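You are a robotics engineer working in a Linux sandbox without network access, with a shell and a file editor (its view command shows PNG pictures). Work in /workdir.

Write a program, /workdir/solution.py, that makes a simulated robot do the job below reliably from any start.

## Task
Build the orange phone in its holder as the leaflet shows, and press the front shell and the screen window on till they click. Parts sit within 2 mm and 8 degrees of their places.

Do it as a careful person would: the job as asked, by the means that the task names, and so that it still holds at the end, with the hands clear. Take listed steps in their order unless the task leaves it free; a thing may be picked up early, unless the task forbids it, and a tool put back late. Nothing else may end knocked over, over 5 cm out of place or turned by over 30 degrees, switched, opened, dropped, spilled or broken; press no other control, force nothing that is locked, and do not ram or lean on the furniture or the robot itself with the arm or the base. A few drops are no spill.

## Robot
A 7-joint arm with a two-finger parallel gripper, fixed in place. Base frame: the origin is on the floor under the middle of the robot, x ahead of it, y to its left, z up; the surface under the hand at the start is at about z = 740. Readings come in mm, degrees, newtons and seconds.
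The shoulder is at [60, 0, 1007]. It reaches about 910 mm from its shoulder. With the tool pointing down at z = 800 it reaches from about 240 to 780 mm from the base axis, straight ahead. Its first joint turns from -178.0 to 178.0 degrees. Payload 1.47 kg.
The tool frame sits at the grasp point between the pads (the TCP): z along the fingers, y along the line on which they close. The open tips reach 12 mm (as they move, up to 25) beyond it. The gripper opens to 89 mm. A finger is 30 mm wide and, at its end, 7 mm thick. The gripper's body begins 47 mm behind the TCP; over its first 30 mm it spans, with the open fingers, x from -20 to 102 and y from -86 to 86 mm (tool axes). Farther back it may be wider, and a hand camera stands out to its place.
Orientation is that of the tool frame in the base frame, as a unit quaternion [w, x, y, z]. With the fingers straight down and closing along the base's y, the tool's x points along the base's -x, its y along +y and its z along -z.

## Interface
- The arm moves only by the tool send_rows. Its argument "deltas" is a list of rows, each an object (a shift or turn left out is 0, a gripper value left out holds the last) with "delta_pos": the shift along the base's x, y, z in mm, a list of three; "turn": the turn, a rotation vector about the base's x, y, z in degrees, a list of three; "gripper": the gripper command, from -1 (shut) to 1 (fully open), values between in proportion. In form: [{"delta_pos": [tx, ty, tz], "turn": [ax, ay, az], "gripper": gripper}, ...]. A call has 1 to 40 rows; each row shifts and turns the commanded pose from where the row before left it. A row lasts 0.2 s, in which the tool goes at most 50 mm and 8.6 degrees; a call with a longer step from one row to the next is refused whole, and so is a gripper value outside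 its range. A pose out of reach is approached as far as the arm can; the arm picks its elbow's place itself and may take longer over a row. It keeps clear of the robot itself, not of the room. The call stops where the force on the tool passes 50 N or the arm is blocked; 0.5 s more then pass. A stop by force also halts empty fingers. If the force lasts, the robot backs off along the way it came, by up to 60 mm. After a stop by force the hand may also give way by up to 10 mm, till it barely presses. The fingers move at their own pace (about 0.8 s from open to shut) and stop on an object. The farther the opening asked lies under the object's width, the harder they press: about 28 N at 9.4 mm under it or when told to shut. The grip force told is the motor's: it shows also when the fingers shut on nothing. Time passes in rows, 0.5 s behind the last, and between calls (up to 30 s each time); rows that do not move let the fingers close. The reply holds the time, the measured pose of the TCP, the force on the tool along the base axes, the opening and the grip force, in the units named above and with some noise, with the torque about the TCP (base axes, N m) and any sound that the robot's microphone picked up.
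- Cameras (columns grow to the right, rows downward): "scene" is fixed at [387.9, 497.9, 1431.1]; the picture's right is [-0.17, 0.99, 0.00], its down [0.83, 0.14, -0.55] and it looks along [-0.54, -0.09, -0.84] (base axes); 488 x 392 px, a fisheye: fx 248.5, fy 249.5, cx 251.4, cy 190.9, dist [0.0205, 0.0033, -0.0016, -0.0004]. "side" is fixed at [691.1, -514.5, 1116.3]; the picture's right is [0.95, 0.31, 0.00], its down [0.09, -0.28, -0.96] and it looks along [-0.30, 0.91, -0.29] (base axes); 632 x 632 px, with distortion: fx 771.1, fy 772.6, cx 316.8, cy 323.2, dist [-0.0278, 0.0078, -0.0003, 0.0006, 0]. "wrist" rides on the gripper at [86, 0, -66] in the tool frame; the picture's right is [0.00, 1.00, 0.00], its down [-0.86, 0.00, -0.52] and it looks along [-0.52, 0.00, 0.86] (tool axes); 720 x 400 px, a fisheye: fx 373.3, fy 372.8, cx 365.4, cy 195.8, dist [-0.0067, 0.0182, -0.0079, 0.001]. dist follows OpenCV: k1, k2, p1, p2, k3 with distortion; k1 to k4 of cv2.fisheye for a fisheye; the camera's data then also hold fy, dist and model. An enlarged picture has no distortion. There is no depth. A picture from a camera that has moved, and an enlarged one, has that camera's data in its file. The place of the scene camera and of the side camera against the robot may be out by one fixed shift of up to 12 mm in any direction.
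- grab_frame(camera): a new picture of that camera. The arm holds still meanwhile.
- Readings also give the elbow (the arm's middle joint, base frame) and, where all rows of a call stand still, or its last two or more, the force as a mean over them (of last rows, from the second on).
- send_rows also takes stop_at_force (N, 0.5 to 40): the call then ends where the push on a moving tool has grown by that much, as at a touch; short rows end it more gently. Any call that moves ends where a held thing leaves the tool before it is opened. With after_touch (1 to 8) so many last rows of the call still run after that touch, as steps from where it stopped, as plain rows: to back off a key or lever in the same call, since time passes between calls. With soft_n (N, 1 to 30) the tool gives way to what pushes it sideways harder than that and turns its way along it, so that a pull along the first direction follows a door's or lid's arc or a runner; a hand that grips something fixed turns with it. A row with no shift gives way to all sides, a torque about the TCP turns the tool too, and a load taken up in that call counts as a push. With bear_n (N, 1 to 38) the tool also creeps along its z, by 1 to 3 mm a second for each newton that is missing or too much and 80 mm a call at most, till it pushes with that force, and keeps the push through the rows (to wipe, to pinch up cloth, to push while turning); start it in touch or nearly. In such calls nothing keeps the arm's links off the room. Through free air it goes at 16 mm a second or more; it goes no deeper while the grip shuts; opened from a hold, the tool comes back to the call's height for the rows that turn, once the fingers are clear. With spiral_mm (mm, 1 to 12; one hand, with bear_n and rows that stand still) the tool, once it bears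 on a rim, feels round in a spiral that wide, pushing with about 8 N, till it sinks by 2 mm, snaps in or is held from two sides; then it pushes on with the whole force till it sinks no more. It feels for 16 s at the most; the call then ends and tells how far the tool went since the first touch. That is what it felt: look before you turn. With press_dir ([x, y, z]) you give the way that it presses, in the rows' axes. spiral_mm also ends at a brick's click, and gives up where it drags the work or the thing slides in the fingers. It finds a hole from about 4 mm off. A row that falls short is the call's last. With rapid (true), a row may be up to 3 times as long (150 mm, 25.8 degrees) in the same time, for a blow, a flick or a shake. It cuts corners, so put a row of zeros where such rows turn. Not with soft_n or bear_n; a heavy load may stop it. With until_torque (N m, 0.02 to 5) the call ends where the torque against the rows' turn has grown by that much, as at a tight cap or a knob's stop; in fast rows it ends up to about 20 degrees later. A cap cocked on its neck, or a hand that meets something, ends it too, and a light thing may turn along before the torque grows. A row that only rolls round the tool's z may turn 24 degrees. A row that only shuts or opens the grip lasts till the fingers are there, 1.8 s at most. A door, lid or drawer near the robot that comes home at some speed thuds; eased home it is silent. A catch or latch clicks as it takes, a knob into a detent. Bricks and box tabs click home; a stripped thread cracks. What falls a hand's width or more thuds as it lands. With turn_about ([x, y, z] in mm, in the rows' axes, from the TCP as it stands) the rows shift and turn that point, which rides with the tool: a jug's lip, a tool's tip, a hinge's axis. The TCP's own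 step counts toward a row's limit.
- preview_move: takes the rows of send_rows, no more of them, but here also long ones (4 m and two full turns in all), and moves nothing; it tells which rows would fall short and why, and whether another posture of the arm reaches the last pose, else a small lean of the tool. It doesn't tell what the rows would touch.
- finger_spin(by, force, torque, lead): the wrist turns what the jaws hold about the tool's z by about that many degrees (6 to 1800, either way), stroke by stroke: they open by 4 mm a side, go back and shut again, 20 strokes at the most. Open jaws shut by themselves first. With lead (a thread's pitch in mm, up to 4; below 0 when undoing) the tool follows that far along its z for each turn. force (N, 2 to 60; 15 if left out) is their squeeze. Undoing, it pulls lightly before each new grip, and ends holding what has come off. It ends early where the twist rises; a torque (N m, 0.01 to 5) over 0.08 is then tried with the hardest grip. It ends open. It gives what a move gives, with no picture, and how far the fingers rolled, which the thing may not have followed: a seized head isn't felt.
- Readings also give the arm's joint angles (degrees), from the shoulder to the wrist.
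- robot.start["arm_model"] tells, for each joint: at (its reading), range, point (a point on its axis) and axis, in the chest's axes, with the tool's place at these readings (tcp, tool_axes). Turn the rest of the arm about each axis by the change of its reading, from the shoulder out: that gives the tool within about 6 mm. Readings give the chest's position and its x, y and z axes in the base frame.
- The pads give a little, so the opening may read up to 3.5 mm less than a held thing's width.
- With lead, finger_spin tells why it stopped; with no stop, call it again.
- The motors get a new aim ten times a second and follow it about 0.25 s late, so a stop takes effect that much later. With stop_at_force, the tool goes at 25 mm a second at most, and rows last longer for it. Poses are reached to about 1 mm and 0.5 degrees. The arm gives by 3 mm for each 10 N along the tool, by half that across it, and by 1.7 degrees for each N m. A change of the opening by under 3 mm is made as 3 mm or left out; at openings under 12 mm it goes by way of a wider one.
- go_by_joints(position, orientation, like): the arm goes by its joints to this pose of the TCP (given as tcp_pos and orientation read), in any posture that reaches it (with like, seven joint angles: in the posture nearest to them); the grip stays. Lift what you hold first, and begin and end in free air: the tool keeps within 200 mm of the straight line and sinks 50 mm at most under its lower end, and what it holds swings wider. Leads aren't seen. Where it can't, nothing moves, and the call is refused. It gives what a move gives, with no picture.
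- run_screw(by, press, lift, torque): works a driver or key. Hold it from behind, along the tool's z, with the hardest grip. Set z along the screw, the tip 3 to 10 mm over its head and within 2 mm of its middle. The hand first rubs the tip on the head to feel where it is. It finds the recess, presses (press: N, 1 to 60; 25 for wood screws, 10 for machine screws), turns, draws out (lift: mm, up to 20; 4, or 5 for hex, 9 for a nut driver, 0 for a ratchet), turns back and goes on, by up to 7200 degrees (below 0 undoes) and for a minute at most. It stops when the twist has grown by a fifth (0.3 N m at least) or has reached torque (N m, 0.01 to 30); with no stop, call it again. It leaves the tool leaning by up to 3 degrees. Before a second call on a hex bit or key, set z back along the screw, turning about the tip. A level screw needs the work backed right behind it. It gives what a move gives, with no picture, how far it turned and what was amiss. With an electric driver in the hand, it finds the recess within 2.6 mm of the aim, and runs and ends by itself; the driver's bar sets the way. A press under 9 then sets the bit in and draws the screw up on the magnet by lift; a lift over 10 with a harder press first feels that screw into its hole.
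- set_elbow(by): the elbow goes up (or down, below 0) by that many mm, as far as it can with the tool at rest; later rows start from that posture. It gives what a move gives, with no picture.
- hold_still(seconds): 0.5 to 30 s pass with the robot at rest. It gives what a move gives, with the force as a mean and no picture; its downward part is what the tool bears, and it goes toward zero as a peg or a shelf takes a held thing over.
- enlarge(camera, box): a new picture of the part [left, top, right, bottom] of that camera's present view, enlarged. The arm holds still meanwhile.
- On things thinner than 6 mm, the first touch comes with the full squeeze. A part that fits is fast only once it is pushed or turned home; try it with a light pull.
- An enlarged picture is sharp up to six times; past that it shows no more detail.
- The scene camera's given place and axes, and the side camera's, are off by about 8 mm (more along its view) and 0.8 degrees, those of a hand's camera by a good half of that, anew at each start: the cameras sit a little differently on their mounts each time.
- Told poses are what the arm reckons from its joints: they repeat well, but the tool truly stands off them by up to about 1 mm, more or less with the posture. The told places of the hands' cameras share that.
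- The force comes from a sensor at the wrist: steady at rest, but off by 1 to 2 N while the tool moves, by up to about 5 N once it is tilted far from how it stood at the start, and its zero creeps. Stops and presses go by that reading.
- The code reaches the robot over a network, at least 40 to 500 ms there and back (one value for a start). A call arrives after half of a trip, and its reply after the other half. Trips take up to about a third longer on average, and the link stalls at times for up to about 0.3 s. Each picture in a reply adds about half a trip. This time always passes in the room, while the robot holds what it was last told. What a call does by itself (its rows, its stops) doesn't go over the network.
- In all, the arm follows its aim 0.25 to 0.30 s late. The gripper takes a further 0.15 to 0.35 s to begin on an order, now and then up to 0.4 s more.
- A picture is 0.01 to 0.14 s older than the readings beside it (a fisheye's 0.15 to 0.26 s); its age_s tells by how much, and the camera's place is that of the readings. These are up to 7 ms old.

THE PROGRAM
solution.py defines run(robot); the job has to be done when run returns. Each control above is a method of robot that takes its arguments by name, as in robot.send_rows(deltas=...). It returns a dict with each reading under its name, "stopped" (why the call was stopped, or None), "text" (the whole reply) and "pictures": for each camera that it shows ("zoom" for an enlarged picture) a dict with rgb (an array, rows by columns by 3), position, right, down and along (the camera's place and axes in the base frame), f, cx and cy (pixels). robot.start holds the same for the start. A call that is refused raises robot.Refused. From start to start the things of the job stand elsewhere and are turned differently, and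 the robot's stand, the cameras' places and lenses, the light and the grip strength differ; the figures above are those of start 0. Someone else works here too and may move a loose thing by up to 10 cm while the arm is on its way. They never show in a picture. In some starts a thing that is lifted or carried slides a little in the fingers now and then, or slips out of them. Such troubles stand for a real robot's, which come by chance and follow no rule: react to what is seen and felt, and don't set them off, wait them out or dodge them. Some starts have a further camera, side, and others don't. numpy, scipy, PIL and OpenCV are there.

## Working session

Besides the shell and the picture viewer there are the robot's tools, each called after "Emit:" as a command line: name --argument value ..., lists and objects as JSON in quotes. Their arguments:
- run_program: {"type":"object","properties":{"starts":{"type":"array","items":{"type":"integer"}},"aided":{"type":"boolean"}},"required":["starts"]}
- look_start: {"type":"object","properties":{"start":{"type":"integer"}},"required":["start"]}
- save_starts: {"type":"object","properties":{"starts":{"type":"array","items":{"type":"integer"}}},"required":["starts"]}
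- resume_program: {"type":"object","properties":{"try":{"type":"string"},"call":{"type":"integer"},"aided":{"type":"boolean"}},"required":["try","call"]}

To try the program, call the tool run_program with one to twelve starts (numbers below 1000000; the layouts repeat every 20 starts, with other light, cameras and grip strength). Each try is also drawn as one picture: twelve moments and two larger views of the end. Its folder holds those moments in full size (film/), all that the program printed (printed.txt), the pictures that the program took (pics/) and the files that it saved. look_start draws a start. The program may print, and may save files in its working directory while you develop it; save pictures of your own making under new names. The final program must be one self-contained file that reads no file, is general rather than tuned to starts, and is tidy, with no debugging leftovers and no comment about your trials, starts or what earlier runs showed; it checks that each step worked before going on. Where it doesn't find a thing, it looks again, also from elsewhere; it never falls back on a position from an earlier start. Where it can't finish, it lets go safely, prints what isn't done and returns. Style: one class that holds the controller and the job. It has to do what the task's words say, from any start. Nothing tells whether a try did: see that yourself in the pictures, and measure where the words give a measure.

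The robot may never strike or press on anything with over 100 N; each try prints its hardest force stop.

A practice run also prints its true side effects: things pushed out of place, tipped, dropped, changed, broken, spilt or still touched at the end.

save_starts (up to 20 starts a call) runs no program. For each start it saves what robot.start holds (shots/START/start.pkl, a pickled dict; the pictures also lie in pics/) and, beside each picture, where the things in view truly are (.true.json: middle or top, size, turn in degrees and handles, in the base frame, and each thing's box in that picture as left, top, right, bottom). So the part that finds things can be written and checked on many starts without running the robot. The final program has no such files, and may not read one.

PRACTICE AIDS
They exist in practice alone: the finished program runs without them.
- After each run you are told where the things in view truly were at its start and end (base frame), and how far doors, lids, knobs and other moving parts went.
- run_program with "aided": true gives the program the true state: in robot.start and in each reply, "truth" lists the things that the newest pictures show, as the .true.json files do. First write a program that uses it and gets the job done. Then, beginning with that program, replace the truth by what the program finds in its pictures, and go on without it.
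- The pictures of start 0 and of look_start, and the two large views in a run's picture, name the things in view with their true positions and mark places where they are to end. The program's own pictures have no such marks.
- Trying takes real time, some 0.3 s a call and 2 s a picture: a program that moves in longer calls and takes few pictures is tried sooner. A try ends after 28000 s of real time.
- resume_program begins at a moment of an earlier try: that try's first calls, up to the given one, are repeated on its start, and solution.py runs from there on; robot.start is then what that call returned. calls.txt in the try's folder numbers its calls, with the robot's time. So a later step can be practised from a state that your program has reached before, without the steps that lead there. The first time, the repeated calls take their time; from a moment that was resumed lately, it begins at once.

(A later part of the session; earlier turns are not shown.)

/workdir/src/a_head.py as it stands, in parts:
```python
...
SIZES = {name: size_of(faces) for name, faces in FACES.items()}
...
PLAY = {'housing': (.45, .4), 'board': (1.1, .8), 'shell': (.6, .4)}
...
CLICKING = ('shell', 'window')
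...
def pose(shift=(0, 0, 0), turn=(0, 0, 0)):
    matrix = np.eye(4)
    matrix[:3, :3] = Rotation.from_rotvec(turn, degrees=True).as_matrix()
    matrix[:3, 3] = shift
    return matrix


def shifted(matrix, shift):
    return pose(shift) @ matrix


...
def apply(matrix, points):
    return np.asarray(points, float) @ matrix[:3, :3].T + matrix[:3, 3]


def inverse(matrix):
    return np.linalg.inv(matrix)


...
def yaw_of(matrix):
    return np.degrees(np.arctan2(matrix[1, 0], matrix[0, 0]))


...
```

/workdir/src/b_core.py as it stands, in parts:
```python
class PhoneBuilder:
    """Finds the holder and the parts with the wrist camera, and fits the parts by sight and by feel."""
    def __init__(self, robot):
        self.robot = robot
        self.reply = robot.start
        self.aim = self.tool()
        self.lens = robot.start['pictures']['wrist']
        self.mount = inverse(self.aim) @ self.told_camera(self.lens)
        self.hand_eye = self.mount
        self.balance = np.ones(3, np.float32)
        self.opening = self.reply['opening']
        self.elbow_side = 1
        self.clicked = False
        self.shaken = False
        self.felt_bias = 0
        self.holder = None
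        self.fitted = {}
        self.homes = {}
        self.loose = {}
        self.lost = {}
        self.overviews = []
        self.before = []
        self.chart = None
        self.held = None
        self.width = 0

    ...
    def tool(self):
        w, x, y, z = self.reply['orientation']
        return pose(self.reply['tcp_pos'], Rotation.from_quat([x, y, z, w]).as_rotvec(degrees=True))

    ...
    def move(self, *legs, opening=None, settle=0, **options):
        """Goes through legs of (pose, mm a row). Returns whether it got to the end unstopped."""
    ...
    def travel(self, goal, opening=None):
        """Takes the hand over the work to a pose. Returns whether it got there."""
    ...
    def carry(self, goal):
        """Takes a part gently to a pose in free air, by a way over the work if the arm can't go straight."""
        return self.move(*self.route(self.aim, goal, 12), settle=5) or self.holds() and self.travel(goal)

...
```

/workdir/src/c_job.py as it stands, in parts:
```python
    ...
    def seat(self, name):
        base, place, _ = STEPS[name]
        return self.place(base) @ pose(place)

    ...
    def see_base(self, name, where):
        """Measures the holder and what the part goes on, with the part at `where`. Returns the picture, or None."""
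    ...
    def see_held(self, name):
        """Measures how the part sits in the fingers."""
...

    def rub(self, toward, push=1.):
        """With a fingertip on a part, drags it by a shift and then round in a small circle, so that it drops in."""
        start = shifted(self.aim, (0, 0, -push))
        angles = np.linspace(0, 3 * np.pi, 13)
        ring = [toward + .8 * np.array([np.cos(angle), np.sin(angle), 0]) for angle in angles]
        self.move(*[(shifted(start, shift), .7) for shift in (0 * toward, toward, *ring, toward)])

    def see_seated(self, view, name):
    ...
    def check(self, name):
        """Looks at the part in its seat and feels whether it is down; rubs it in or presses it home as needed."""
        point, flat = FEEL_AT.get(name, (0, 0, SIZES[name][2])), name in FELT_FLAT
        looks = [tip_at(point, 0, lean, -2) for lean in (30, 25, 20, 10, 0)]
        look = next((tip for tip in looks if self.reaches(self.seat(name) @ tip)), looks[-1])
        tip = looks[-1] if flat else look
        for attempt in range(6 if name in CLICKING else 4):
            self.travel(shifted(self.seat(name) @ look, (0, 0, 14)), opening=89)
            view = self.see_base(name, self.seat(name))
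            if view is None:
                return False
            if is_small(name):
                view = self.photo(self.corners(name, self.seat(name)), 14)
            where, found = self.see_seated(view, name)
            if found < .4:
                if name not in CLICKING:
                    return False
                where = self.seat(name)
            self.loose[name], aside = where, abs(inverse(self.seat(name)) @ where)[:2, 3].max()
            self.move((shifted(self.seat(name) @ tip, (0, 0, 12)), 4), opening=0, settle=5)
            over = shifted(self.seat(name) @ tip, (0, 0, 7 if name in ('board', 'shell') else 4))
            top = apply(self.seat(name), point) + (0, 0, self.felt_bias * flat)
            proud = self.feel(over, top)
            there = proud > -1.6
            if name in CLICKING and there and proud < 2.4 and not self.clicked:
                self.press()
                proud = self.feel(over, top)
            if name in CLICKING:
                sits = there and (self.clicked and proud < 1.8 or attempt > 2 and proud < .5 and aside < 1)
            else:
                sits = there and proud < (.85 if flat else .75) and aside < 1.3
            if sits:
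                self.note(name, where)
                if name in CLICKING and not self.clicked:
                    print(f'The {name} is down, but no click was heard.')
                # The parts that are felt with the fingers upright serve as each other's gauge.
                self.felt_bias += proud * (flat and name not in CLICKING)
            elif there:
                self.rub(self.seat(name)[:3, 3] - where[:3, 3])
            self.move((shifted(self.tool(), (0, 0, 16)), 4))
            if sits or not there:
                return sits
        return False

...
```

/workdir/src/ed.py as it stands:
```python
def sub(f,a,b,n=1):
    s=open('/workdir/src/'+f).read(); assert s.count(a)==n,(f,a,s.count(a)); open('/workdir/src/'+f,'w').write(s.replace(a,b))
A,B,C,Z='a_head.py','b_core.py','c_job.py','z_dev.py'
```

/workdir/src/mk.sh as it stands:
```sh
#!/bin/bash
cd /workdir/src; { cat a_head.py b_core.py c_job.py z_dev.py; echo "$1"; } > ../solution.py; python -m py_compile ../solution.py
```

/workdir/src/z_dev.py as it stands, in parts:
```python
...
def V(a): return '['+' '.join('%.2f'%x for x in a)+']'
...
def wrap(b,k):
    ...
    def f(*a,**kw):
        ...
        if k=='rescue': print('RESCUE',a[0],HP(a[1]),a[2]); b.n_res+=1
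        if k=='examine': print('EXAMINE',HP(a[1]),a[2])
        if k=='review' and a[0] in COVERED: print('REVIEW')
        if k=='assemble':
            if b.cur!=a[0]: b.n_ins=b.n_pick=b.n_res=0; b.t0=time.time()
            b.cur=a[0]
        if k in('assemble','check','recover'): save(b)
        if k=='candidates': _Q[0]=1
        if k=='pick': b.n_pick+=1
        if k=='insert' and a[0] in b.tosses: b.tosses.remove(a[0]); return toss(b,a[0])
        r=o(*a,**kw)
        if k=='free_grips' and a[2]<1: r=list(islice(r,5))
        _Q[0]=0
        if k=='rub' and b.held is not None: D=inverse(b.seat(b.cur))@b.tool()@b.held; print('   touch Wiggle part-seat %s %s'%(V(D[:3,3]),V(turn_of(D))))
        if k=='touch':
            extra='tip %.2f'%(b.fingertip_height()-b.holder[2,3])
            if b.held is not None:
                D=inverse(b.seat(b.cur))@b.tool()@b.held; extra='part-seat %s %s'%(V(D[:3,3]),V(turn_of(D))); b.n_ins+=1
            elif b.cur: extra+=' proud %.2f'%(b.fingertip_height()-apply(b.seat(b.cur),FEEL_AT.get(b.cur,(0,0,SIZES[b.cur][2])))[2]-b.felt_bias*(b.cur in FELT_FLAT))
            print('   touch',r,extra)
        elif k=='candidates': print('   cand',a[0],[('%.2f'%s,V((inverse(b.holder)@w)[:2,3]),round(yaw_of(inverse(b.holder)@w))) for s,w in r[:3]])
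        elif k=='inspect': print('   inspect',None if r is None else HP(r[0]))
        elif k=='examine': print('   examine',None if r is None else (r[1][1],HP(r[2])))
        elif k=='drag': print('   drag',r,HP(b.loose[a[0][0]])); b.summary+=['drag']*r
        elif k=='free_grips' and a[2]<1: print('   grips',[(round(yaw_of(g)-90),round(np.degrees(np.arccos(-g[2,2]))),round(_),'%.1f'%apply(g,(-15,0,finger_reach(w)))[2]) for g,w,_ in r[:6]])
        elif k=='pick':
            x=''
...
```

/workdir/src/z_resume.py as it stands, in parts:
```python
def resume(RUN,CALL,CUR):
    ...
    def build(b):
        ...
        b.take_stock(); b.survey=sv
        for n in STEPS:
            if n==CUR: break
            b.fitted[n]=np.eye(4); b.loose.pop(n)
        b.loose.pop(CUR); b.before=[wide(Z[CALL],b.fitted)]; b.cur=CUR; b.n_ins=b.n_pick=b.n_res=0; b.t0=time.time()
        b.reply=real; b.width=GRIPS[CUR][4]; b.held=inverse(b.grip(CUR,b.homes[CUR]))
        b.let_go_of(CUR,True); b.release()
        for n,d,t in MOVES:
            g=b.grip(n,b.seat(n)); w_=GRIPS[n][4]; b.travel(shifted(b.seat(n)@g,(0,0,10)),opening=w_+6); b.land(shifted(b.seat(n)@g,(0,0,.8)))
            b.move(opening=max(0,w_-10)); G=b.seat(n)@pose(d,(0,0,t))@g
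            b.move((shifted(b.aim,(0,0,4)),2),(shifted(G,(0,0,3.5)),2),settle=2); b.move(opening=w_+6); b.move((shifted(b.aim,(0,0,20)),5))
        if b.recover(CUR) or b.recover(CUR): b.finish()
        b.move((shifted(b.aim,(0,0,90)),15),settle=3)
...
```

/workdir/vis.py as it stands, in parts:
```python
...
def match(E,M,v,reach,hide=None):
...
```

Emit:
resume_program --try "059_start1385" --call 555 --aided true

```text
start 1385: the program ran to its end; ended at 2342 s after 532 calls; force stops 0; side effects: none; picture: runs/063_start1385/film.png
truly, at the start (base frame, mm): rear housing middle [516.0, 71.0, 752.0], turned -92.0 degrees; phone cell middle [535.0, -254.0, 756.0], turned -91.0 degrees; ringer middle [538.0, -314.0, 756.0], turned -91.0 degrees; vibrator motor middle [403.0, -257.0, 756.0], turned -91.0 degrees; rear camera middle [402.0, -317.0, 756.0], turned -91.0 degrees; torch diode middle [353.0, -256.0, 756.0], turned -91.0 degrees; torch diode middle [352.0, -316.0, 756.0], turned -91.0 degrees; earphone connector middle [398.0, -377.0, 756.0], turned -91.0 degrees; aerial strip middle [459.0, -281.0, 756.0], turned -91.0 degrees; charging connector middle [350.0, -376.0, 756.0], turned -91.0 degrees; mouthpiece capsule middle [303.0, -256.0, 756.0], turned -91.0 degrees; main board middle [502.0, -380.0, 754.0], turned -91.0 degrees; phone screen middle [390.0, 76.0, 755.0], turned -92.0 degrees; earpiece middle [302.0, -316.0, 755.0], turned -91.0 degrees; call key strip middle [312.0, -13.0, 757.0], turned -92.0 degrees; number pad middle [313.0, 80.0, 757.0], turned -92.0 degrees
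truly, at the end (base frame, mm): rear housing middle [464.0, -140.0, 756.0], turned -90.0 degrees; main board middle [463.0, -140.0, 760.0], turned -90.0 degrees; phone screen middle [487.0, -139.0, 762.0], turned -90.0 degrees; call key strip middle [449.0, -140.0, 763.0], turned -90.0 degrees; number pad middle [420.0, -140.0, 763.0], turned -90.0 degrees; front shell middle [464.0, -140.0, 762.0], turned -90.0 degrees; screen window middle [488.0, -140.0, 767.0], turned -90.0 degrees; phone leaflet middle [674.0, -198.0, 883.0], turned -90.0 degrees; phone parts board middle [438.0, 28.0, 746.0], turned -92.0 degrees; phone parts board middle [422.0, -317.0, 746.0], turned -91.0 degrees; felt washer middle [498.0, 191.0, 755.0], turned -90.0 degrees; thread reel middle [562.0, 191.0, 769.0], turned -90.0 degrees; bobbin keeper middle [440.0, 191.0, 752.0], turned -90.0 degrees; tension disc middle [382.0, 191.0, 754.0], turned -90.0 degrees; tension thumb nut middle [324.0, 191.0, 751.0], turned -90.0 degrees; winder parts board middle [444.0, 225.0, 749.0], turned -90.0 degrees
41.3 None [445.3, -140.7, 795.3]
noswing noswing window:1/3 | fitted 18
```

```bash
cd /workdir && grep -v "^      \|fit#\|state\|TRUE\|cand " runs/063_start1385/log.txt | cut -c1-130 | head -190
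```

```text
CAL [-4.64 -1.32 -7.95] [ 464.25 -139.44  750.65]
STOCK 18 4
RELEASE call keys
RECOVER call keys
   arrivals#26 ['[-13.52 23.82]', '[17.82 7.57]', '[-16.62 -50.73]', '[-24.75 -48.22]', '[18.91 47.53]']
EXAMINE [-12.25 20.80 13.35][0.00 0.00 0.00] 3.5
   recognise 0.45 back [-16.41 20.93 13.34][-0.00 0.00 89.78]
   examine None
EXAMINE [15.14 6.59 13.35][0.00 0.00 0.00] 3.5
   recognise 0.40 side [13.29 7.69 13.38][-0.00 -0.00 -90.16]
   examine None
EXAMINE [-14.73 -43.45 16.35][0.00 0.00 0.00] 3.5
   recognise 0.46 side [-14.23 -41.64 16.88][-0.00 -0.00 2.84]
   examine ('side', '[-14.22 -41.77 16.90][0.00 0.00 2.84]')
EXAMINE [-22.33 -42.74 11.35][0.00 0.00 0.00] 3.5
   recognise 0.39 side [-19.52 -41.96 11.80][-0.00 -0.00 2.49]
   examine None
EXAMINE [1.02 -16.16 11.35][0.00 0.00 0.37] 8
   recognise 1.12 top [0.24 -14.63 9.12][-0.00 -0.00 0.06]
   examine ('top', '[0.24 -14.73 11.40][0.00 0.00 0.06]')
CHECK call keys
   touch True tip 16.86 proud -0.04
   check True
   recover True
REVIEW
CHECK earpiece
   touch True tip 12.98 proud -3.88
   check True
CHECK screen
   touch True tip 13.75 proud -3.11
   check True
CHECK number pad
   touch True tip 18.00 proud 0.84
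   RUB [2.38 -1.82 -0.00]
   touch True tip 18.18 proud 1.03
   RUB [0.79 -0.43 -0.00]
   touch True tip 18.04 proud 0.88
   RUB [0.96 -0.66 -0.00]
   touch True tip 18.11 proud 0.95
   RUB [0.50 -0.19 -0.00]
   check False
RECOVER number pad
EXAMINE [-0.20 -44.00 9.50][-0.00 0.00 3.97] 8
   recognise 0.71 top [-0.06 -44.20 9.66][-2.51 2.81 3.50]
   recognise 0.76 top [-0.32 -44.12 9.92][-1.50 3.27 3.49]
   examine ('top', '[-0.07 -44.21 11.40][0.00 0.00 3.44]')
CHECK number pad
   touch True tip 18.11 proud 0.96
   RUB [0.43 0.08 -0.00]
   touch True tip 18.07 proud 0.91
   RUB [0.32 -0.09 -0.00]
   touch True tip 17.87 proud 0.71
   check True
   recover True
REVIEW
CHECK earpiece
   touch True tip 12.90 proud -4.97
   check True
CHECK screen
   touch True tip 13.68 proud -4.18
   RUB [-0.41 -3.24 -0.00]
   touch True tip 12.85 proud -5.01
   check False
RECOVER screen
EXAMINE [0.16 23.71 9.50][-0.00 -0.00 -0.08] 8
   recognise 0.93 top [0.52 23.30 9.59][-0.22 0.79 -0.12]
   examine ('top', '[0.53 23.16 11.40][0.00 0.00 -0.12]')
CHECK screen
   touch True tip 13.28 proud -4.58
   check True
   recover True
REVIEW
CHECK earpiece
   touch True tip 12.74 proud -3.94
   check True
CHECK call keys
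   touch True tip 17.37 proud 0.68
   check True
CHECK number pad
   touch True tip 17.84 proud 0.47
   check True
CHECK screen
   touch True tip 12.81 proud -5.03
   check False
RECOVER screen
EXAMINE [0.38 23.77 9.50][-0.00 -0.00 -0.06] 8
   recognise 0.92 top [-0.02 23.04 9.63][-0.39 0.93 -0.10]
   examine ('top', '[-0.02 22.95 11.40][0.00 0.00 -0.10]')
CHECK screen
   touch True tip 12.80 proud -5.03
   check False
EXAMINE [0.19 23.74 9.50][-0.00 -0.00 -0.04] 8
   recognise 0.92 top [0.10 23.40 9.71][-0.45 0.74 -0.09]
   examine ('top', '[0.10 23.34 11.40][0.00 0.00 -0.09]')
RESCUE ('screen', 'top') [0.10 23.34 11.40][0.00 0.00 -0.09] 0
   grips [(0, 20, 0, '0.5'), (0, 32, 0, '0.5'), (0, 45, 0, '0.5'), (0, 10, 0, '0.5'), (-180, 20, 0, '0.5')]
   touch False tip 9.96 proud -7.88
   touch True part-seat [-216.57 -59.40 -4.22] [0.36 0.17 177.89]
   touch True part-seat [-216.47 -59.30 -4.22] [0.36 0.17 177.89]
RELEASE call keys
EXAMINE [-216.47 -73.80 2.33][0.00 -0.01 177.89] 8
   recognise 1.00 top [-215.98 -74.20 3.58][0.49 0.21 178.02]
   examine ('top', '[-215.98 -74.10 2.33][0.00 -0.01 178.02]')
   recover True
ASSEMBLE screen
INSPECT screen
   REFUSED go_by_joints it found no way there; nothing moved
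   NOSWING [160.1, 33.3, -165.4, 159.1, 19.2, 32.4, -20.6]
   inspect [-216.44 -74.64 2.66][0.00 -0.01 178.07]
PICK screen
   touch True tip -4.66 proud -19.10
   pick True low 1.21 lean 10 dz 0
INSERT screen
   touch True part-seat [0.17 0.15 -0.20] [0.00 -0.08 0.25]
   insert True
RELEASE screen
CHECK screen
   touch True tip 12.71 proud -1.72
   check False
The screen does not sit right; looking for it.
RECOVER screen
EXAMINE [-0.15 23.51 9.50][-0.00 -0.00 0.23] 8
   recognise 0.93 top [-0.43 23.18 9.46][-0.02 0.85 0.11]
   examine ('top', '[-0.44 23.13 11.40][0.00 0.00 0.11]')
CHECK screen
   touch True tip 13.01 proud -1.43
   check True
   recover True
=> screen True off [-0.12 -0.48] picks 1 touches 1 t=1790 real 101
REVIEW
CHECK earpiece
   touch True tip 12.60 proud -0.41
   check True
CHECK call keys
   touch True tip 17.09 proud 4.08
   check True
CHECK number pad
   touch True tip 18.16 proud 4.47
   RUB [1.27 -0.26 -0.00]
   touch True tip 18.21 proud 4.52
   RUB [1.00 -0.34 -0.00]
   touch True tip 17.96 proud 4.27
   RUB [0.47 -0.41 -0.00]
   touch True tip 17.97 proud 4.29
   RUB [1.01 -0.24 -0.00]
   check False
RECOVER number pad
EXAMINE [-0.25 -44.50 9.50][-0.00 0.00 3.52] 8
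   recognise 0.71 top [-0.26 -43.88 9.95][-2.21 2.38 3.22]
   recognise 0.76 top [-0.57 -43.95 9.67][-1.37 3.31 3.24]
   examine ('top', '[-0.27 -43.96 11.40][0.01 0.00 3.18]')
CHECK number pad
   touch True tip 18.08 proud 4.39
   RUB [0.28 0.13 -0.00]
   touch True tip 17.87 proud 4.19
   check True
   recover True
REVIEW
CHECK earpiece
   touch True tip 13.05 proud -1.42
   check True
CHECK call keys
   touch True tip 17.67 proud 3.21
   check True
CHECK screen
   touch True tip 12.86 proud -1.41
   check True
CHECK number pad
   touch True tip 17.74 proud 4.88
   RUB [0.94 0.32 -0.00]
   touch True tip 18.08 proud 5.23
   RUB [0.82 0.00 -0.00]
   touch True tip 17.81 proud 4.95
   RUB [0.44 0.14 -0.00]
   touch True tip 18.35 proud 5.49
   RUB [0.48 -0.14 -0.00]
   check False
RECOVER number pad
EXAMINE [-0.14 -43.98 9.50][-0.00 0.00 3.29] 8
   recognise 0.71 top [-0.44 -43.81 9.70][-2.02 2.70 2.84]
   recognise 0.77 top [-0.61 -43.90 9.83][-1.31 3.43 2.85]
   examine ('top', '[-0.44 -43.89 11.39][0.01 0.00 2.79]')
CHECK number pad
   touch True tip 18.16 proud 5.31
   RUB [0.07 0.15 -0.00]
   touch True tip 17.40 proud 4.54
   RUB [0.15 -0.08 0.00]
   touch True tip 17.02 proud 4.17
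   check True
   recover True
```

```bash
cd /workdir && cat > /tmp/y.py <<'EOF'
import glob,re,collections,numpy as np
D=collections.defaultdict(list); P=collections.defaultdict(list)
for f in sorted(glob.glob('runs/0[2-5]*/log.txt')):
    L=open(f).read().split('\n'); cur=None; last=None; tip=None
    for l in L:
        if l.startswith('CHECK '): cur=l[6:]; last=None; n=0
        m=re.match(r'   fit#\d+ (.*?) f=([\d.]+) d=\[(.*?)\] \[(.*?)\]',l)
        if m and cur and m[1]==cur: last=(float(m[2]),float(m[4].split()[2]))
        m=re.match(r'   touch True tip ([-\d.]+) proud ([-\d.]+)',l)
        if m and cur: tip=(float(m[1]),float(m[2])); n+=1
        if l.startswith('   check'):
            if 'True' in l and last: D[cur].append((last[1],last[0],f)); P[cur].append((*tip,n))
            cur=None
for k,v in D.items():
    a=np.array([x[0] for x in v]); p=np.array(P[k])
    print(k,len(a),'yaw mean %.2f sd %.2f'%(a.mean(),a.std()),'worst',[(x[0],x[2][5:18]) for x in sorted(v,key=lambda x:-abs(x[0]))[:3]],'tip %.2f sd %.2f'%(np.median(p[:,0]),p[:,0].std()),'n>1: %d'%(p[:,2]>1).sum())
EOF
python /tmp/y.py
```

```text
housing 177 yaw mean 0.03 sd 0.15 worst [(0.36, '056_start1357'), (0.35, '026_start1000'), (0.35, '031_start1104')] tip 1.92 sd 0.25 n>1: 0
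cell 86 yaw mean 0.05 sd 0.21 worst [(-0.76, '029_start1064'), (-0.52, '030_start1085'), (0.48, '029_start1069')] tip 8.00 sd 0.27 n>1: 2
motor 78 yaw mean -0.03 sd 0.32 worst [(-1.47, '026_start1011'), (0.72, '036_start1204'), (-0.72, '036_start1212')] tip 7.72 sd 0.25 n>1: 0
ringer 96 yaw mean 0.00 sd 0.00 worst [(0.0, '025_start80/l'), (-0.0, '025_start82/l'), (-0.0, '025_start84/l')] tip 7.60 sd 0.25 n>1: 2
earphone connector 73 yaw mean -0.07 sd 0.33 worst [(1.1, '029_start1067'), (0.88, '025_start99/l'), (-0.86, '033_start1143')] tip 7.54 sd 0.29 n>1: 0
camera 75 yaw mean 0.06 sd 0.28 worst [(0.89, '025_start99/l'), (-0.88, '058_start1343'), (0.68, '027_start1032')] tip 7.61 sd 0.29 n>1: 0
left diode 70 yaw mean -0.22 sd 0.49 worst [(1.8, '029_start1067'), (-1.33, '033_start1148'), (-1.24, '044_start1339')] tip 7.50 sd 0.27 n>1: 1
right diode 70 yaw mean 0.21 sd 0.70 worst [(4.48, '036_start1204'), (1.66, '029_start1067'), (1.5, '034_start1156')] tip 7.51 sd 0.31 n>1: 0
mouthpiece 68 yaw mean 0.00 sd 0.00 worst [(0.0, '025_start80/l'), (-0.0, '025_start82/l'), (-0.0, '025_start85/l')] tip 7.74 sd 0.30 n>1: 0
charging connector 71 yaw mean 0.07 sd 0.45 worst [(-1.83, '034_start1154'), (1.7, '025_start99/l'), (-1.2, '034_start1155')] tip 7.78 sd 0.25 n>1: 1
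aerial 72 yaw mean -0.04 sd 0.24 worst [(-0.58, '036_start1212'), (-0.56, '036_start1212'), (0.55, '025_start80/l')] tip 7.86 sd 0.23 n>1: 1
earpiece 65 yaw mean 0.04 sd 0.44 worst [(1.51, '034_start1157'), (1.38, '034_start1158'), (0.88, '033_start1145')] tip 13.14 sd 0.27 n>1: 1
screen 69 yaw mean 0.00 sd 0.19 worst [(0.8, '030_start1077'), (-0.55, '036_start1204'), (0.51, '036_start1206')] tip 13.18 sd 0.27 n>1: 2
number pad 69 yaw mean 0.01 sd 0.17 worst [(-0.56, '031_start1094'), (0.43, '028_start1057'), (-0.43, '034_start1154')] tip 16.83 sd 0.27 n>1: 3
call keys 66 yaw mean 0.00 sd 0.25 worst [(-0.62, '036_start1207'), (-0.51, '029_start1066'), (-0.5, '029_start1060')] tip 16.76 sd 0.25 n>1: 0
shell 99 yaw mean 0.02 sd 0.17 worst [(0.44, '025_start85/l'), (-0.43, '058_start1357'), (0.42, '029_start1068')] tip 16.90 sd 0.56 n>1: 99
window 73 yaw mean 0.01 sd 0.38 worst [(1.24, '037_start1222'), (1.0, '028_start1046'), (0.99, '025_start85/l')] tip 17.20 sd 0.31 n>1: 73
```

```bash
cd /workdir/src && cat > /tmp/e.py <<'EOF'
from ed import *
sub(C,'''    def rub(self, toward, push=1.):
        """With a fingertip on a part, drags it by a shift and then round in a small circle, so that it drops in."""
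        start = shifted(self.aim, (0, 0, -push))
        angles = np.linspace(0, 3 * np.pi, 13)
        ring = [toward + .8 * np.array([np.cos(angle), np.sin(angle), 0]) for angle in angles]
        self.move(*[(shifted(start, shift), .7) for shift in (0 * toward, toward, *ring, toward)])
''','''    def rub(self, toward, push=1., roll=0):
        """With the fingertips on a part, shifts and turns it and then takes it round in a small circle, so that it drops in."""
        start = shifted(self.aim, (0, 0, -push))
        angles = np.linspace(0, 3 * np.pi, 13)
        ring = [toward + .8 * np.array([np.cos(angle), np.sin(angle), 0]) for angle in angles]
        self.move((start, .7), *[(shifted(start, shift) @ pose(turn=(0, 0, roll)), .7) for shift in (toward, *ring, toward)])
''')
sub(C,'''            self.loose[name], aside = where, abs(inverse(self.seat(name)) @ where)[:2, 3].max()
''','''            self.loose[name], offset = where, inverse(self.seat(name)) @ where
            aside, skew = abs(offset[:2, 3]).max(), abs(offset[1, 0]) * max(SIZES[name]) * (name not in PLAY)
''')
sub(C,'''            top = apply(self.seat(name), point) + (0, 0, self.felt_bias * flat)
''','''            top = apply(self.seat(name), point) + (0, 0, bias)
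''')
sub(C,'''        tip = looks[-1] if flat else look
''','''        # The parts that are felt with the fingers upright serve as each other's gauge.
        tip, bias = (looks[-1], np.median(self.gauges or [0])) if flat else (look, 0)
''')
sub(C,'''and aside < 1.3
''','''and aside < 1.3 and skew < 1.5
''')
sub(C,'''                # The parts that are felt with the fingers upright serve as each other's gauge.
                self.felt_bias += proud * (flat and name not in CLICKING)
''','''                if flat and name not in CLICKING:
                    self.gauges.append(bias + proud)
''')
sub(C,'''self.rub(self.seat(name)[:3, 3] - where[:3, 3])''','''self.rub(self.seat(name)[:3, 3] - where[:3, 3], roll=yaw_of(offset) * (flat and skew > 1))''')
sub(B,'''        self.felt_bias = 0
''','''        self.gauges = []
''')
sub(Z,'b.felt_bias*','np.median(b.gauges or [0])*')
sub(Z,'''        if k=='pick': b.n_pick+=1''','''        if k=='pick': b.n_pick+=1
        if k in('check','recover'): b.cur=a[0]''')
EOF
PYTHONPATH=. python /tmp/e.py; sed -i 's/if b.recover(CUR) or b.recover(CUR): b.finish()/STEPS.pop("window"); STEPS.pop("shell"); b.loose.pop("shell"); b.loose.pop("window")\n        if b.recover(CUR) or b.recover(CUR):\n            for i in range(4):\n                b.finish()\n                if b.review("shell"): break/' z_resume.py; ./mk.sh "$(cat z_resume.py)
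GOON=False
MOVES=[('screen',(-5,.5,0),4),('earpiece',(-8,0,0),8),('number pad',(-2,-1.3,0),4)]
resume('/workdir/runs/059_start1385',528,'call keys')"; grep -A22 "^RELEASE call keys" ../runs/063_start1385/log.txt | head -26 | cut -c1-120
```

```text
RELEASE call keys
      1 send t=1174.2 p=[445.4, -140.8, 794.3] F=[-0.3, -0.1, -0.3] o=46.4   
      2 send t=1175.7 p=[445.2, -140.1, 813.3] F=[-0.3, -0.2, -0.3] o=46.4   
      3 send t=1182.7 p=[495.0, -139.3, 796.8] F=[0.2, 0.1, 0.1] o=50.6 [16, 12, -32, 139, 25, 23, -38]  
      4 send t=1185.0 p=[494.4, -139.9, 788.5] F=[0.0, 0.1, 0.0] o=50.6   
      5 send t=1186.8 p=[494.2, -139.1, 787.5] F=[0.2, 0.0, 0.0] o=50.6   
      6 send t=1188.7 p=[494.7, -139.3, 787.9] F=[0.0, 0.1, -0.1] o=50.6   
      7 send t=1190.4 p=[494.7, -139.3, 787.9] F=[0.0, 0.1, 0.2] o=43.5   
      8 send t=1192.5 p=[495.2, -134.2, 790.7] F=[0.1, -0.1, 0.0] o=43.5   
      9 send t=1193.7 p=[494.8, -134.2, 791.4] F=[0.1, 0.0, 0.2] o=49.9   
      10 send t=1195.1 p=[494.2, -134.0, 810.6] F=[0.1, 0.2, 0.0] o=49.9   
      11 send t=1196.2 p=[494.9, -134.0, 876.4] F=[0.0, -0.1, 0.0] o=49.9   
      12 go_b t=1198.2 p=[495.5, -133.9, 876.7] F=[0.8, -0.1, 0.1] o=49.9 [70, 38, -94, 133, 55, 53, -57]  
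      13 send t=1201.8 p=[524.5, -139.0, 801.0] F=[0.2, 0.4, 0.3] o=20.8 [54, 34, -70, 136, 89, 34, -85]  
      14 send t=1204.1 p=[524.7, -139.0, 791.5] F=[0.2, 0.2, 0.4] o=20.8   
      15 send t=1205.5 p=[524.7, -139.3, 791.7] F=[-0.2, 0.4, 3.0] o=0.0  stopped in row 1: the held thing left the tool
      16 send t=1206.4 p=[524.2, -139.1, 795.0] F=[0.0, 0.5, 0.2] o=2.9  stopped in row 3: the held thing left the tool;
      17 send t=1207.4 p=[524.2, -139.4, 795.1] F=[0.2, 0.3, 0.2] o=20.8   
      18 send t=1208.9 p=[524.0, -138.9, 815.0] F=[0.2, 0.0, -0.2] o=20.8   
      19 send t=1212.3 p=[424.6, -139.5, 800.5] F=[0.1, 0.2, 0.2] o=48.0 [73, 29, -89, 150, 72, 33, -76]  
      20 send t=1214.5 p=[424.6, -139.4, 791.2] F=[0.3, 0.1, 0.2] o=48.0   
      21 send t=1216.3 p=[424.6, -139.4, 791.1] F=[0.2, 0.1, 0.2] o=40.0   
      22 send t=1218.2 p=[423.1, -137.2, 794.6] F=[0.2, 0.0, 0.1] o=40.0   
--
RELEASE call keys
      210 send t=1669.2 p=[383.5, 76.4, 782.4] F=[0.3, 0.0, -0.4] o=49.6   
```

```bash
cd /workdir/src && sed -i 's/(0,0,.8)))/(0,0,.1)))/' z_resume.py && ./mk.sh "$(cat z_resume.py)
GOON=False
MOVES=[('earpiece',(-8,0,0),8),('screen',(-5,-.5,0),2.5),('number pad',(-2,-1.3,0),4)]
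resume('/workdir/runs/059_start1385',528,'call keys')"
```

```text
(no output)
```

Emit:
resume_program --try "059_start1385" --call 555 --aided true

```text
start 1385: the program ran to its end; ended at 1728 s after 244 calls; force stops 0; side effects: none; picture: runs/064_start1385/film.png
truly, at the start (base frame, mm): rear housing middle [516.0, 71.0, 752.0], turned -92.0 degrees; phone cell middle [535.0, -254.0, 756.0], turned -91.0 degrees; ringer middle [538.0, -314.0, 756.0], turned -91.0 degrees; vibrator motor middle [403.0, -257.0, 756.0], turned -91.0 degrees; rear camera middle [402.0, -317.0, 756.0], turned -91.0 degrees; torch diode middle [353.0, -256.0, 756.0], turned -91.0 degrees; torch diode middle [352.0, -316.0, 756.0], turned -91.0 degrees; earphone connector middle [398.0, -377.0, 756.0], turned -91.0 degrees; aerial strip middle [459.0, -281.0, 756.0], turned -91.0 degrees; charging connector middle [350.0, -376.0, 756.0], turned -91.0 degrees; mouthpiece capsule middle [303.0, -256.0, 756.0], turned -91.0 degrees; main board middle [502.0, -380.0, 754.0], turned -91.0 degrees; phone screen middle [390.0, 76.0, 755.0], turned -92.0 degrees; earpiece middle [302.0, -316.0, 755.0], turned -91.0 degrees; call key strip middle [312.0, -13.0, 757.0], turned -92.0 degrees; number pad middle [313.0, 80.0, 757.0], turned -92.0 degrees
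truly, at the end (base frame, mm): rear housing middle [464.0, -140.0, 756.0], turned -90.0 degrees; main board middle [464.0, -140.0, 760.0], turned -90.0 degrees; phone screen middle [488.0, -141.0, 762.0], turned -90.0 degrees; earpiece middle [522.0, -140.0, 762.0], turned -90.0 degrees; call key strip middle [449.0, -140.0, 763.0], turned -90.0 degrees; number pad middle [421.0, -139.0, 764.0], turned -89.0 degrees; front shell middle [512.0, -21.0, 751.0], turned -92.0 degrees; screen window middle [386.0, -16.0, 754.0], turned -92.0 degrees; phone parts board middle [438.0, 28.0, 746.0], turned -92.0 degrees; phone parts board middle [422.0, -317.0, 746.0], turned -91.0 degrees; phone leaflet middle [674.0, -198.0, 883.0], turned -90.0 degrees; bobbin keeper middle [440.0, 191.0, 752.0], turned -90.0 degrees; tension disc middle [382.0, 191.0, 754.0], turned -90.0 degrees; felt washer middle [498.0, 191.0, 755.0], turned -90.0 degrees; tension thumb nut middle [324.0, 191.0, 751.0], turned -90.0 degrees; thread reel middle [562.0, 191.0, 769.0], turned -90.0 degrees
41.3 None [445.3, -140.7, 795.3]
earpiec:1/5R2 | fitted 16
```

```bash
cd /workdir && grep -v "^      \|fit#\|state\|cand " runs/064_start1385/log.txt | uniq | cut -c1-110 | head -150
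```

```text
CAL [-4.64 -1.32 -7.95] [ 464.25 -139.44  750.65]
STOCK 18 4
RELEASE call keys
RECOVER call keys
   TRUE [0.49 -15.25 12.35] yaw 1 tilt 0 [760.0, 767.0]
   arrivals#25 ['[-13.28 17.02]', '[17.64 23.32]', '[-17.55 -50.72]', '[-59.88 -101.53]', '[-12.70 60.54]']
EXAMINE [-12.06 14.80 13.35][0.00 0.00 0.00] 3.5
   TRUE [0.49 -15.25 12.35] yaw 1 tilt 0 [760.0, 767.0]
   recognise 0.36 back [-15.71 17.14 13.28][-0.00 -0.00 -86.73]
   examine None
EXAMINE [14.97 20.31 13.35][0.00 0.00 0.00] 3.5
   TRUE [0.49 -15.25 12.35] yaw 1 tilt 0 [760.0, 767.0]
   recognise 0.43 back [17.95 18.83 13.39][-0.00 0.00 -89.66]
   examine None
EXAMINE [-15.55 -43.54 16.35][0.00 0.00 0.00] 3.5
   TRUE [0.49 -15.25 12.35] yaw 1 tilt 0 [760.0, 767.0]
   recognise 0.43 top [-15.52 -45.28 17.06][0.00 0.00 94.51]
   examine None
EXAMINE [-60.88 -103.34 -10.65][0.00 0.00 0.00] 3.5
   TRUE [0.49 -15.25 12.35] yaw 1 tilt 0 [760.0, 767.0]
   recognise 0.08 side [-60.69 -103.60 -10.63][0.00 -0.00 -43.68]
   examine None
EXAMINE [1.02 -16.16 11.35][0.00 0.00 0.37] 8
   TRUE [0.49 -15.25 12.35] yaw 1 tilt 0 [760.0, 767.0]
   recognise 1.08 top [0.21 -14.90 8.89][-0.00 -0.00 1.11]
   TRUE [0.49 -15.25 12.35] yaw 1 tilt 0 [760.0, 767.0]
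   examine ('top', '[0.21 -15.13 11.40][0.00 0.00 1.11]')
CHECK call keys
   TRUE [0.49 -15.25 12.35] yaw 1 tilt 0 [760.0, 767.0]
   TRUE [0.32 -15.30 12.46] yaw 1 tilt 0 [760.0, 767.0]
   touch True tip 16.84 proud -0.06
   check True
   recover True
REVIEW
   TRUE [0.32 -15.30 12.46] yaw 1 tilt 0 [760.0, 767.0]
CHECK earpiece
   TRUE [-8.31 56.74 12.46] yaw 8 tilt 0 [761.0, 765.0]
   TRUE [-8.37 56.68 12.35] yaw 8 tilt 0 [761.0, 765.0]
   touch True tip 13.25 proud -0.25
   RUB [1.87 -0.67 -0.00]
   TRUE [-7.38 53.68 12.35] yaw 6 tilt 0 [761.0, 765.0]
   TRUE [-7.54 53.74 12.37] yaw 6 tilt 0 [761.0, 765.0]
   check False
RECOVER earpiece
EXAMINE [-0.83 56.70 9.53][0.00 0.00 1.36] 8
   TRUE [-7.54 53.74 12.37] yaw 6 tilt 0 [761.0, 765.0]
   recognise 1.27 top [-8.46 54.32 8.35][0.00 0.00 6.09]
   TRUE [-7.54 53.74 12.37] yaw 6 tilt 0 [761.0, 765.0]
   examine ('top', '[-8.42 54.16 11.40][0.00 0.00 6.09]')
RESCUE ('earpiece', 'top') [-8.42 54.16 11.40][0.00 0.00 6.09] 0
   TRUE [-7.54 53.74 12.37] yaw 6 tilt 0 [761.0, 765.0]
   grips [(0, 20, 0, '0.5'), (0, 32, 0, '0.7'), (0, 45, 0, '1.0'), (0, 10, 0, '0.9'), (-180, 20, 0, '1.7')]
   touch False tip 10.54 proud -2.96
   touch True part-seat [-210.59 -40.17 -13.03] [0.31 0.02 0.03]
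   touch True part-seat [-210.59 -40.07 -13.03] [0.31 0.02 0.03]
RELEASE earpiece
EXAMINE [-210.59 18.43 -4.63][0.00 0.00 0.03] 8
   TRUE [-210.72 18.80 -2.63] yaw -0 tilt 0 [746.0, 750.0]
   recognise 1.28 top [-210.63 18.29 -5.83][0.00 0.00 0.16]
   TRUE [-210.72 18.80 -2.63] yaw -0 tilt 0 [746.0, 750.0]
   examine ('top', '[-210.63 18.20 -4.63][0.00 0.00 0.16]')
   recover True
ASSEMBLE earpiece
   TRUE [-210.72 18.80 -2.63] yaw -0 tilt 0 [746.0, 750.0]
INSPECT earpiece
   TRUE [-210.72 18.80 -2.63] yaw -0 tilt 0 [746.0, 750.0]
   TRUE [-209.36 87.80 -2.63] yaw 3 tilt 0 [746.0, 750.0]
   inspect None
The earpiece is not where it lay; looking for it.
RECOVER earpiece
EXAMINE [-210.63 18.20 -4.63][0.00 0.00 0.16] 8
   TRUE [-209.36 87.80 -2.63] yaw 3 tilt 0 [746.0, 750.0]
   recognise 0.07 end [-211.17 17.41 -4.62][0.00 0.00 -5.02]
   examine None
EXAMINE [-210.63 18.20 -4.63][0.00 0.00 0.16] 18
   TRUE [-209.36 87.80 -2.63] yaw 3 tilt 0 [746.0, 750.0]
   recognise 0.10 side [-225.42 33.72 -4.53][0.00 -0.00 63.50]
   examine None
   TRUE [-209.36 87.80 -2.63] yaw 3 tilt 0 [746.0, 750.0]
   arrivals#96 ['[-207.93 87.06]']
EXAMINE [-207.93 87.06 -4.63][0.00 0.00 0.00] 3.5
   TRUE [-209.36 87.80 -2.63] yaw 3 tilt 0 [746.0, 750.0]
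   recognise 1.25 top [-209.43 88.02 -5.80][0.00 0.00 2.84]
   TRUE [-209.36 87.80 -2.63] yaw 3 tilt 0 [746.0, 750.0]
   examine ('top', '[-209.41 87.95 -4.63][0.00 0.00 2.84]')
RESCUE ('earpiece', 'top') [-209.41 87.95 -4.63][0.00 0.00 2.84] 0
   TRUE [-209.36 87.80 -2.63] yaw 3 tilt 0 [746.0, 750.0]
   grips [(0, 32, 0, '0.3'), (0, 45, 0, '0.3'), (-180, 10, 0, '0.3'), (45, 32, 0, '0.3'), (45, 45, 0, '0.3')]
   touch True tip -4.29 proud -17.79
   touch True part-seat [-211.13 -42.12 -14.43] [0.22 0.13 -0.10]
   touch True part-seat [-211.03 -42.02 -14.43] [0.22 0.13 -0.10]
RELEASE earpiece
EXAMINE [-211.03 16.48 -4.63][0.00 0.00 -0.10] 8
   TRUE [-210.73 16.80 -2.63] yaw -0 tilt 0 [746.0, 750.0]
   recognise 1.29 top [-210.79 16.55 -5.79][0.00 0.00 -0.12]
   TRUE [-210.73 16.80 -2.63] yaw -0 tilt 0 [746.0, 750.0]
   examine ('top', '[-210.79 16.47 -4.63][0.00 0.00 -0.12]')
   recover True
=> earpiece False off  picks 0 touches 4 t=1456 real 274
ASSEMBLE earpiece
   TRUE [-210.73 16.80 -2.63] yaw -0 tilt 0 [746.0, 750.0]
INSPECT earpiece
   TRUE [-210.73 16.80 -2.63] yaw -0 tilt 0 [746.0, 750.0]
   inspect [-210.81 16.44 -5.01][0.00 0.00 0.01]
PICK earpiece
   touch True tip -4.66 proud -18.16
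   pick True low 1.11 lean 25 dz 0
INSERT earpiece
   TRUE [-210.74 15.80 23.37] yaw -0 tilt 0 [772.0, 776.0]
   TRUE [0.49 58.70 24.37] yaw -0 tilt 0 [773.0, 777.0]
   touch True part-seat [-0.20 0.36 0.69] [0.11 0.04 0.08]
   insert True
RELEASE earpiece
CHECK earpiece
   TRUE [-0.53 58.57 11.03] yaw -0 tilt 17 [759.0, 765.0]
   TRUE [-0.69 58.57 11.10] yaw -0 tilt 17 [759.0, 765.0]
   touch True tip 13.40 proud -0.10
   check True
=> earpiece True off [-0.29 0.06] picks 1 touches 5 t=1510 real 323
REVIEW
   TRUE [-0.69 58.57 11.10] yaw -0 tilt 17 [759.0, 765.0]
CHECK screen
   TRUE [-3.85 22.58 12.10] yaw 3 tilt 2 [760.0, 766.0]
   touch True tip 14.35 proud 0.91
   RUB [2.04 -3.48 -0.00]
   TRUE [0.21 23.41 11.52] yaw -0 tilt 0 [760.0, 764.0]
   touch True tip 12.87 proud -0.58
   check True
CHECK number pad
   TRUE [-0.94 -45.33 14.40] yaw 4 tilt 3 [760.0, 770.0]
   touch True tip 17.90 proud 1.35
   RUB [1.45 -1.08 -0.00]
   TRUE [-0.57 -45.09 13.46] yaw 3 tilt 2 [760.0, 769.0]
   touch True tip 17.91 proud 1.36
   RUB [1.44 -0.88 -0.00]
   TRUE [-1.53 -44.31 13.57] yaw 3 tilt 2 [760.0, 769.0]
   touch True tip 18.14 proud 1.58
   RUB [0.31 -1.24 -0.00]
   TRUE [-0.65 -43.29 13.73] yaw 3 tilt 2 [760.0, 769.0]
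   touch True tip 17.96 proud 1.40
   RUB [0.17 -1.15 -0.00]
   check False
RECOVER number pad
EXAMINE [-1.15 -43.66 9.50][-0.00 0.00 3.45] 8
   TRUE [-0.75 -43.35 13.75] yaw 2 tilt 2 [760.0, 769.0]
   recognise 0.74 top [-1.18 -43.74 9.63][-0.98 2.72 1.55]
   TRUE [-0.75 -43.35 13.75] yaw 2 tilt 2 [760.0, 769.0]
   recognise 0.76 top [-1.60 -43.77 9.69][-0.60 3.44 1.55]
   examine ('top', '[-1.17 -43.76 11.40][0.00 0.00 1.53]')
CHECK number pad
```

```bash
cd /workdir && grep -v "^      \|state\|cand " runs/064_start1385/log.txt | uniq | cut -c1-130 | tail -32; grep -B3 -A14 "touch True part-seat \[-0.20 0.36" runs/064_start1385/log.txt | cut -c1-130
```

```text
   TRUE [1.80 23.70 11.52] yaw -0 tilt 0 [760.0, 764.0]
   fit#375 holder f=1.00 d=[0.36 0.24 0.14] [-0.00 0.00 -0.03] at [0.36 0.24 0.14] [-0.00 0.00 -0.03]
   fit#376 contacts f=0.00 d=[0.00 0.00 -0.00] [-0.00 -0.00 -0.00] at [0.00 0.00 8.40] [-0.00 -0.00 -0.00]
   fit#377 screen f=0.99 d=[0.97 -0.14 0.00] [-0.00 -0.00 -0.14] at [0.97 23.86 9.50] [-0.00 -0.00 -0.14]
   touch True tip 12.89 proud -0.55
   check True
   fit#378 call keys f=0.81 d=[0.49 -0.76 -0.00] [-0.00 0.00 0.34] at [0.49 -15.26 9.50] [-0.00 0.00 0.34]
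CHECK call keys
   TRUE [0.24 -15.53 12.38] yaw -0 tilt 0 [760.0, 767.0]
   fit#379 holder f=1.00 d=[-0.18 -0.54 -0.19] [-0.00 -0.00 -0.00] at [-0.18 -0.54 -0.19] [-0.00 -0.00 -0.00]
   fit#380 contacts f=0.00 d=[0.00 0.00 0.00] [-0.00 -0.00 0.00] at [0.00 0.00 8.40] [-0.00 -0.00 0.00]
   TRUE [0.42 -14.99 12.58] yaw -0 tilt 0 [760.0, 767.0]
   fit#381 call keys f=0.58 d=[0.61 -0.19 -0.00] [-0.00 -0.00 0.25] at [0.61 -14.69 9.50] [-0.00 -0.00 0.25]
   touch True tip 17.21 proud 0.65
   check True
   fit#382 earpiece f=1.00 d=[0.48 -0.53 -0.00] [-0.00 0.00 -0.07] at [0.48 57.97 9.50] [-0.00 0.00 -0.07]
CHECK earpiece
   TRUE [0.79 58.01 11.58] yaw -0 tilt 0 [760.0, 764.0]
   fit#383 holder f=1.00 d=[0.30 0.51 0.23] [0.00 -0.00 -0.01] at [0.30 0.51 0.23] [0.00 -0.00 -0.01]
   fit#384 contacts f=0.00 d=[0.00 0.00 0.00] [-0.00 -0.00 0.00] at [0.00 0.00 8.40] [-0.00 -0.00 0.00]
   TRUE [0.49 57.51 11.35] yaw -0 tilt 0 [760.0, 764.0]
   fit#385 earpiece f=1.00 d=[0.42 -0.27 -0.00] [0.00 -0.00 -0.07] at [0.42 58.23 9.50] [0.00 -0.00 -0.07]
   touch True tip 12.85 proud -0.65
   check True
   fit#386 number pad f=0.69 d=[-0.89 -0.87 -0.00] [0.00 0.00 1.79] at [-0.89 -44.37 9.50] [0.00 0.00 1.79]
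CHECK number pad
   TRUE [-1.01 -43.49 13.34] yaw 1 tilt 2 [760.0, 769.0]
   fit#387 holder f=1.00 d=[-0.42 -0.13 -0.34] [-0.00 -0.00 0.01] at [-0.42 -0.13 -0.34] [-0.00 -0.00 0.01]
   fit#388 contacts f=0.00 d=[0.00 0.00 0.00] [-0.00 0.00 0.00] at [0.00 0.00 8.40] [-0.00 0.00 0.00]
   fit#389 number pad f=0.66 d=[-0.47 -0.12 -0.00] [-0.00 0.00 1.52] at [-0.47 -43.62 9.50] [-0.00 0.00 1.52]
   touch True tip 17.52 proud 0.67
   check True
      139 send t=1490.1 p=[526.0, -139.7, 797.1] F=[0.3, 0.1, 0.2] o=14.7   
      140 send t=1492.0 p=[525.7, -139.5, 794.1] F=[0.3, 0.2, 0.2] o=14.7   
      141 send t=1494.4 p=[525.8, -139.0, 791.3] F=[0.3, -0.3, 1.3] o=14.7  T7 
   touch True part-seat [-0.20 0.36 0.69] [0.11 0.04 0.08]
   insert True
RELEASE earpiece
      142 send t=1495.7 p=[525.7, -138.8, 791.3] F=[0.2, 0.1, 0.0] o=19.8   
      143 send t=1497.1 p=[525.5, -139.0, 808.7] F=[0.2, 0.0, 0.2] o=19.8   
CHECK earpiece
   state 143
      144 send t=1500.8 p=[523.8, -139.4, 807.0] F=[0.3, 0.0, 0.4] o=89.0 [51, 26, -65, 138, 96, 26, -95]  
   TRUE [-0.53 58.57 11.03] yaw -0 tilt 17 [759.0, 765.0]
   fit#236 holder f=1.00 d=[0.14 -0.00 -0.07] [-0.00 -0.00 -0.01] at [0.14 -0.00 -0.07] [-0.00 -0.00 -0.01]
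   fit#237 contacts f=0.00 d=[-0.00 0.00 0.00] [0.00 0.00 -0.00] at [-0.00 0.00 8.40] [0.00 0.00 -0.00]
   TRUE [-0.69 58.57 11.10] yaw -0 tilt 17 [759.0, 765.0]
   fit#238 earpiece f=0.61 d=[-0.29 0.06 0.00] [0.00 -0.00 0.55] at [-0.29 58.56 9.50] [0.00 -0.00 0.55]
      147 send t=1503.0 p=[523.8, -140.0, 804.6] F=[0.2, 0.0, 0.4] o=0.0   
      148 send t=1504.5 p=[523.9, -139.8, 796.8] F=[0.3, 0.2, 0.2] o=0.0   
```

```bash
cd /workdir/src && cat > /tmp/e.py <<'EOF'
from ed import *
sub(C,'''            self.move((shifted(self.seat(name) @ tip, (0, 0, 12)), 4), opening=0, settle=5)
            over = shifted(self.seat(name) @ tip, (0, 0, 7 if name in ('board', 'shell') else 4))
            top = apply(self.seat(name), point) + (0, 0, bias)
''','''            # A part that lies on the rim of its pocket is highest on the side toward which it is off.
            side = self.seat(name) @ pose((*np.clip(25 * offset[:2, 3], -room, room), 0))
            self.move((shifted(side @ tip, (0, 0, 12)), 4), opening=0, settle=5)
            over = shifted(side @ tip, (0, 0, 7 if name in ('board', 'shell') else 4))
            top = apply(side, point) + (0, 0, bias)
''')
sub(C,'''        for attempt in range(6 if name in CLICKING else 4):
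            self.travel(shifted(self.seat(name) @ look''','''        room = np.maximum(np.divide(SIZES[name][:2], 2) - (10, 17), 0) * (name not in (*PLAY, *CLICKING))
        for attempt in range(6 if name in CLICKING else 4):
            self.travel(shifted(self.seat(name) @ look''')
EOF
PYTHONPATH=. python /tmp/e.py
cat > z_rim.py <<'EOF'
_ins=PhoneBuilder.insert
def ins(b,name):
    if name not in RIM or name in b.__dict__.setdefault('rimmed',[]): return _ins(b,name)
    b.rimmed.append(name); g=b.rng; del b.loose[name]; b.see_held(name)
    d=(*g.uniform(-2.5,2.5,2),2.8); t=g.uniform(-5,5); G=b.seat(name)@pose(d,(0,0,t))@inverse(b.held); print('RIM',name,V(d),'%.1f'%t)
    b.carry(shifted(G,(0,0,16))); b.see_base(name,b.tool()@b.held); b.move((b.seat(name)@pose(d,(0,0,t))@inverse(b.held),3),settle=1); return True
PhoneBuilder.insert=ins
EOF
./mk.sh "$(cat z_rim.py)
short()
RIM=EXTRA=['cell','aerial','screen','number pad','call keys']"
```

```text
(no output)
```

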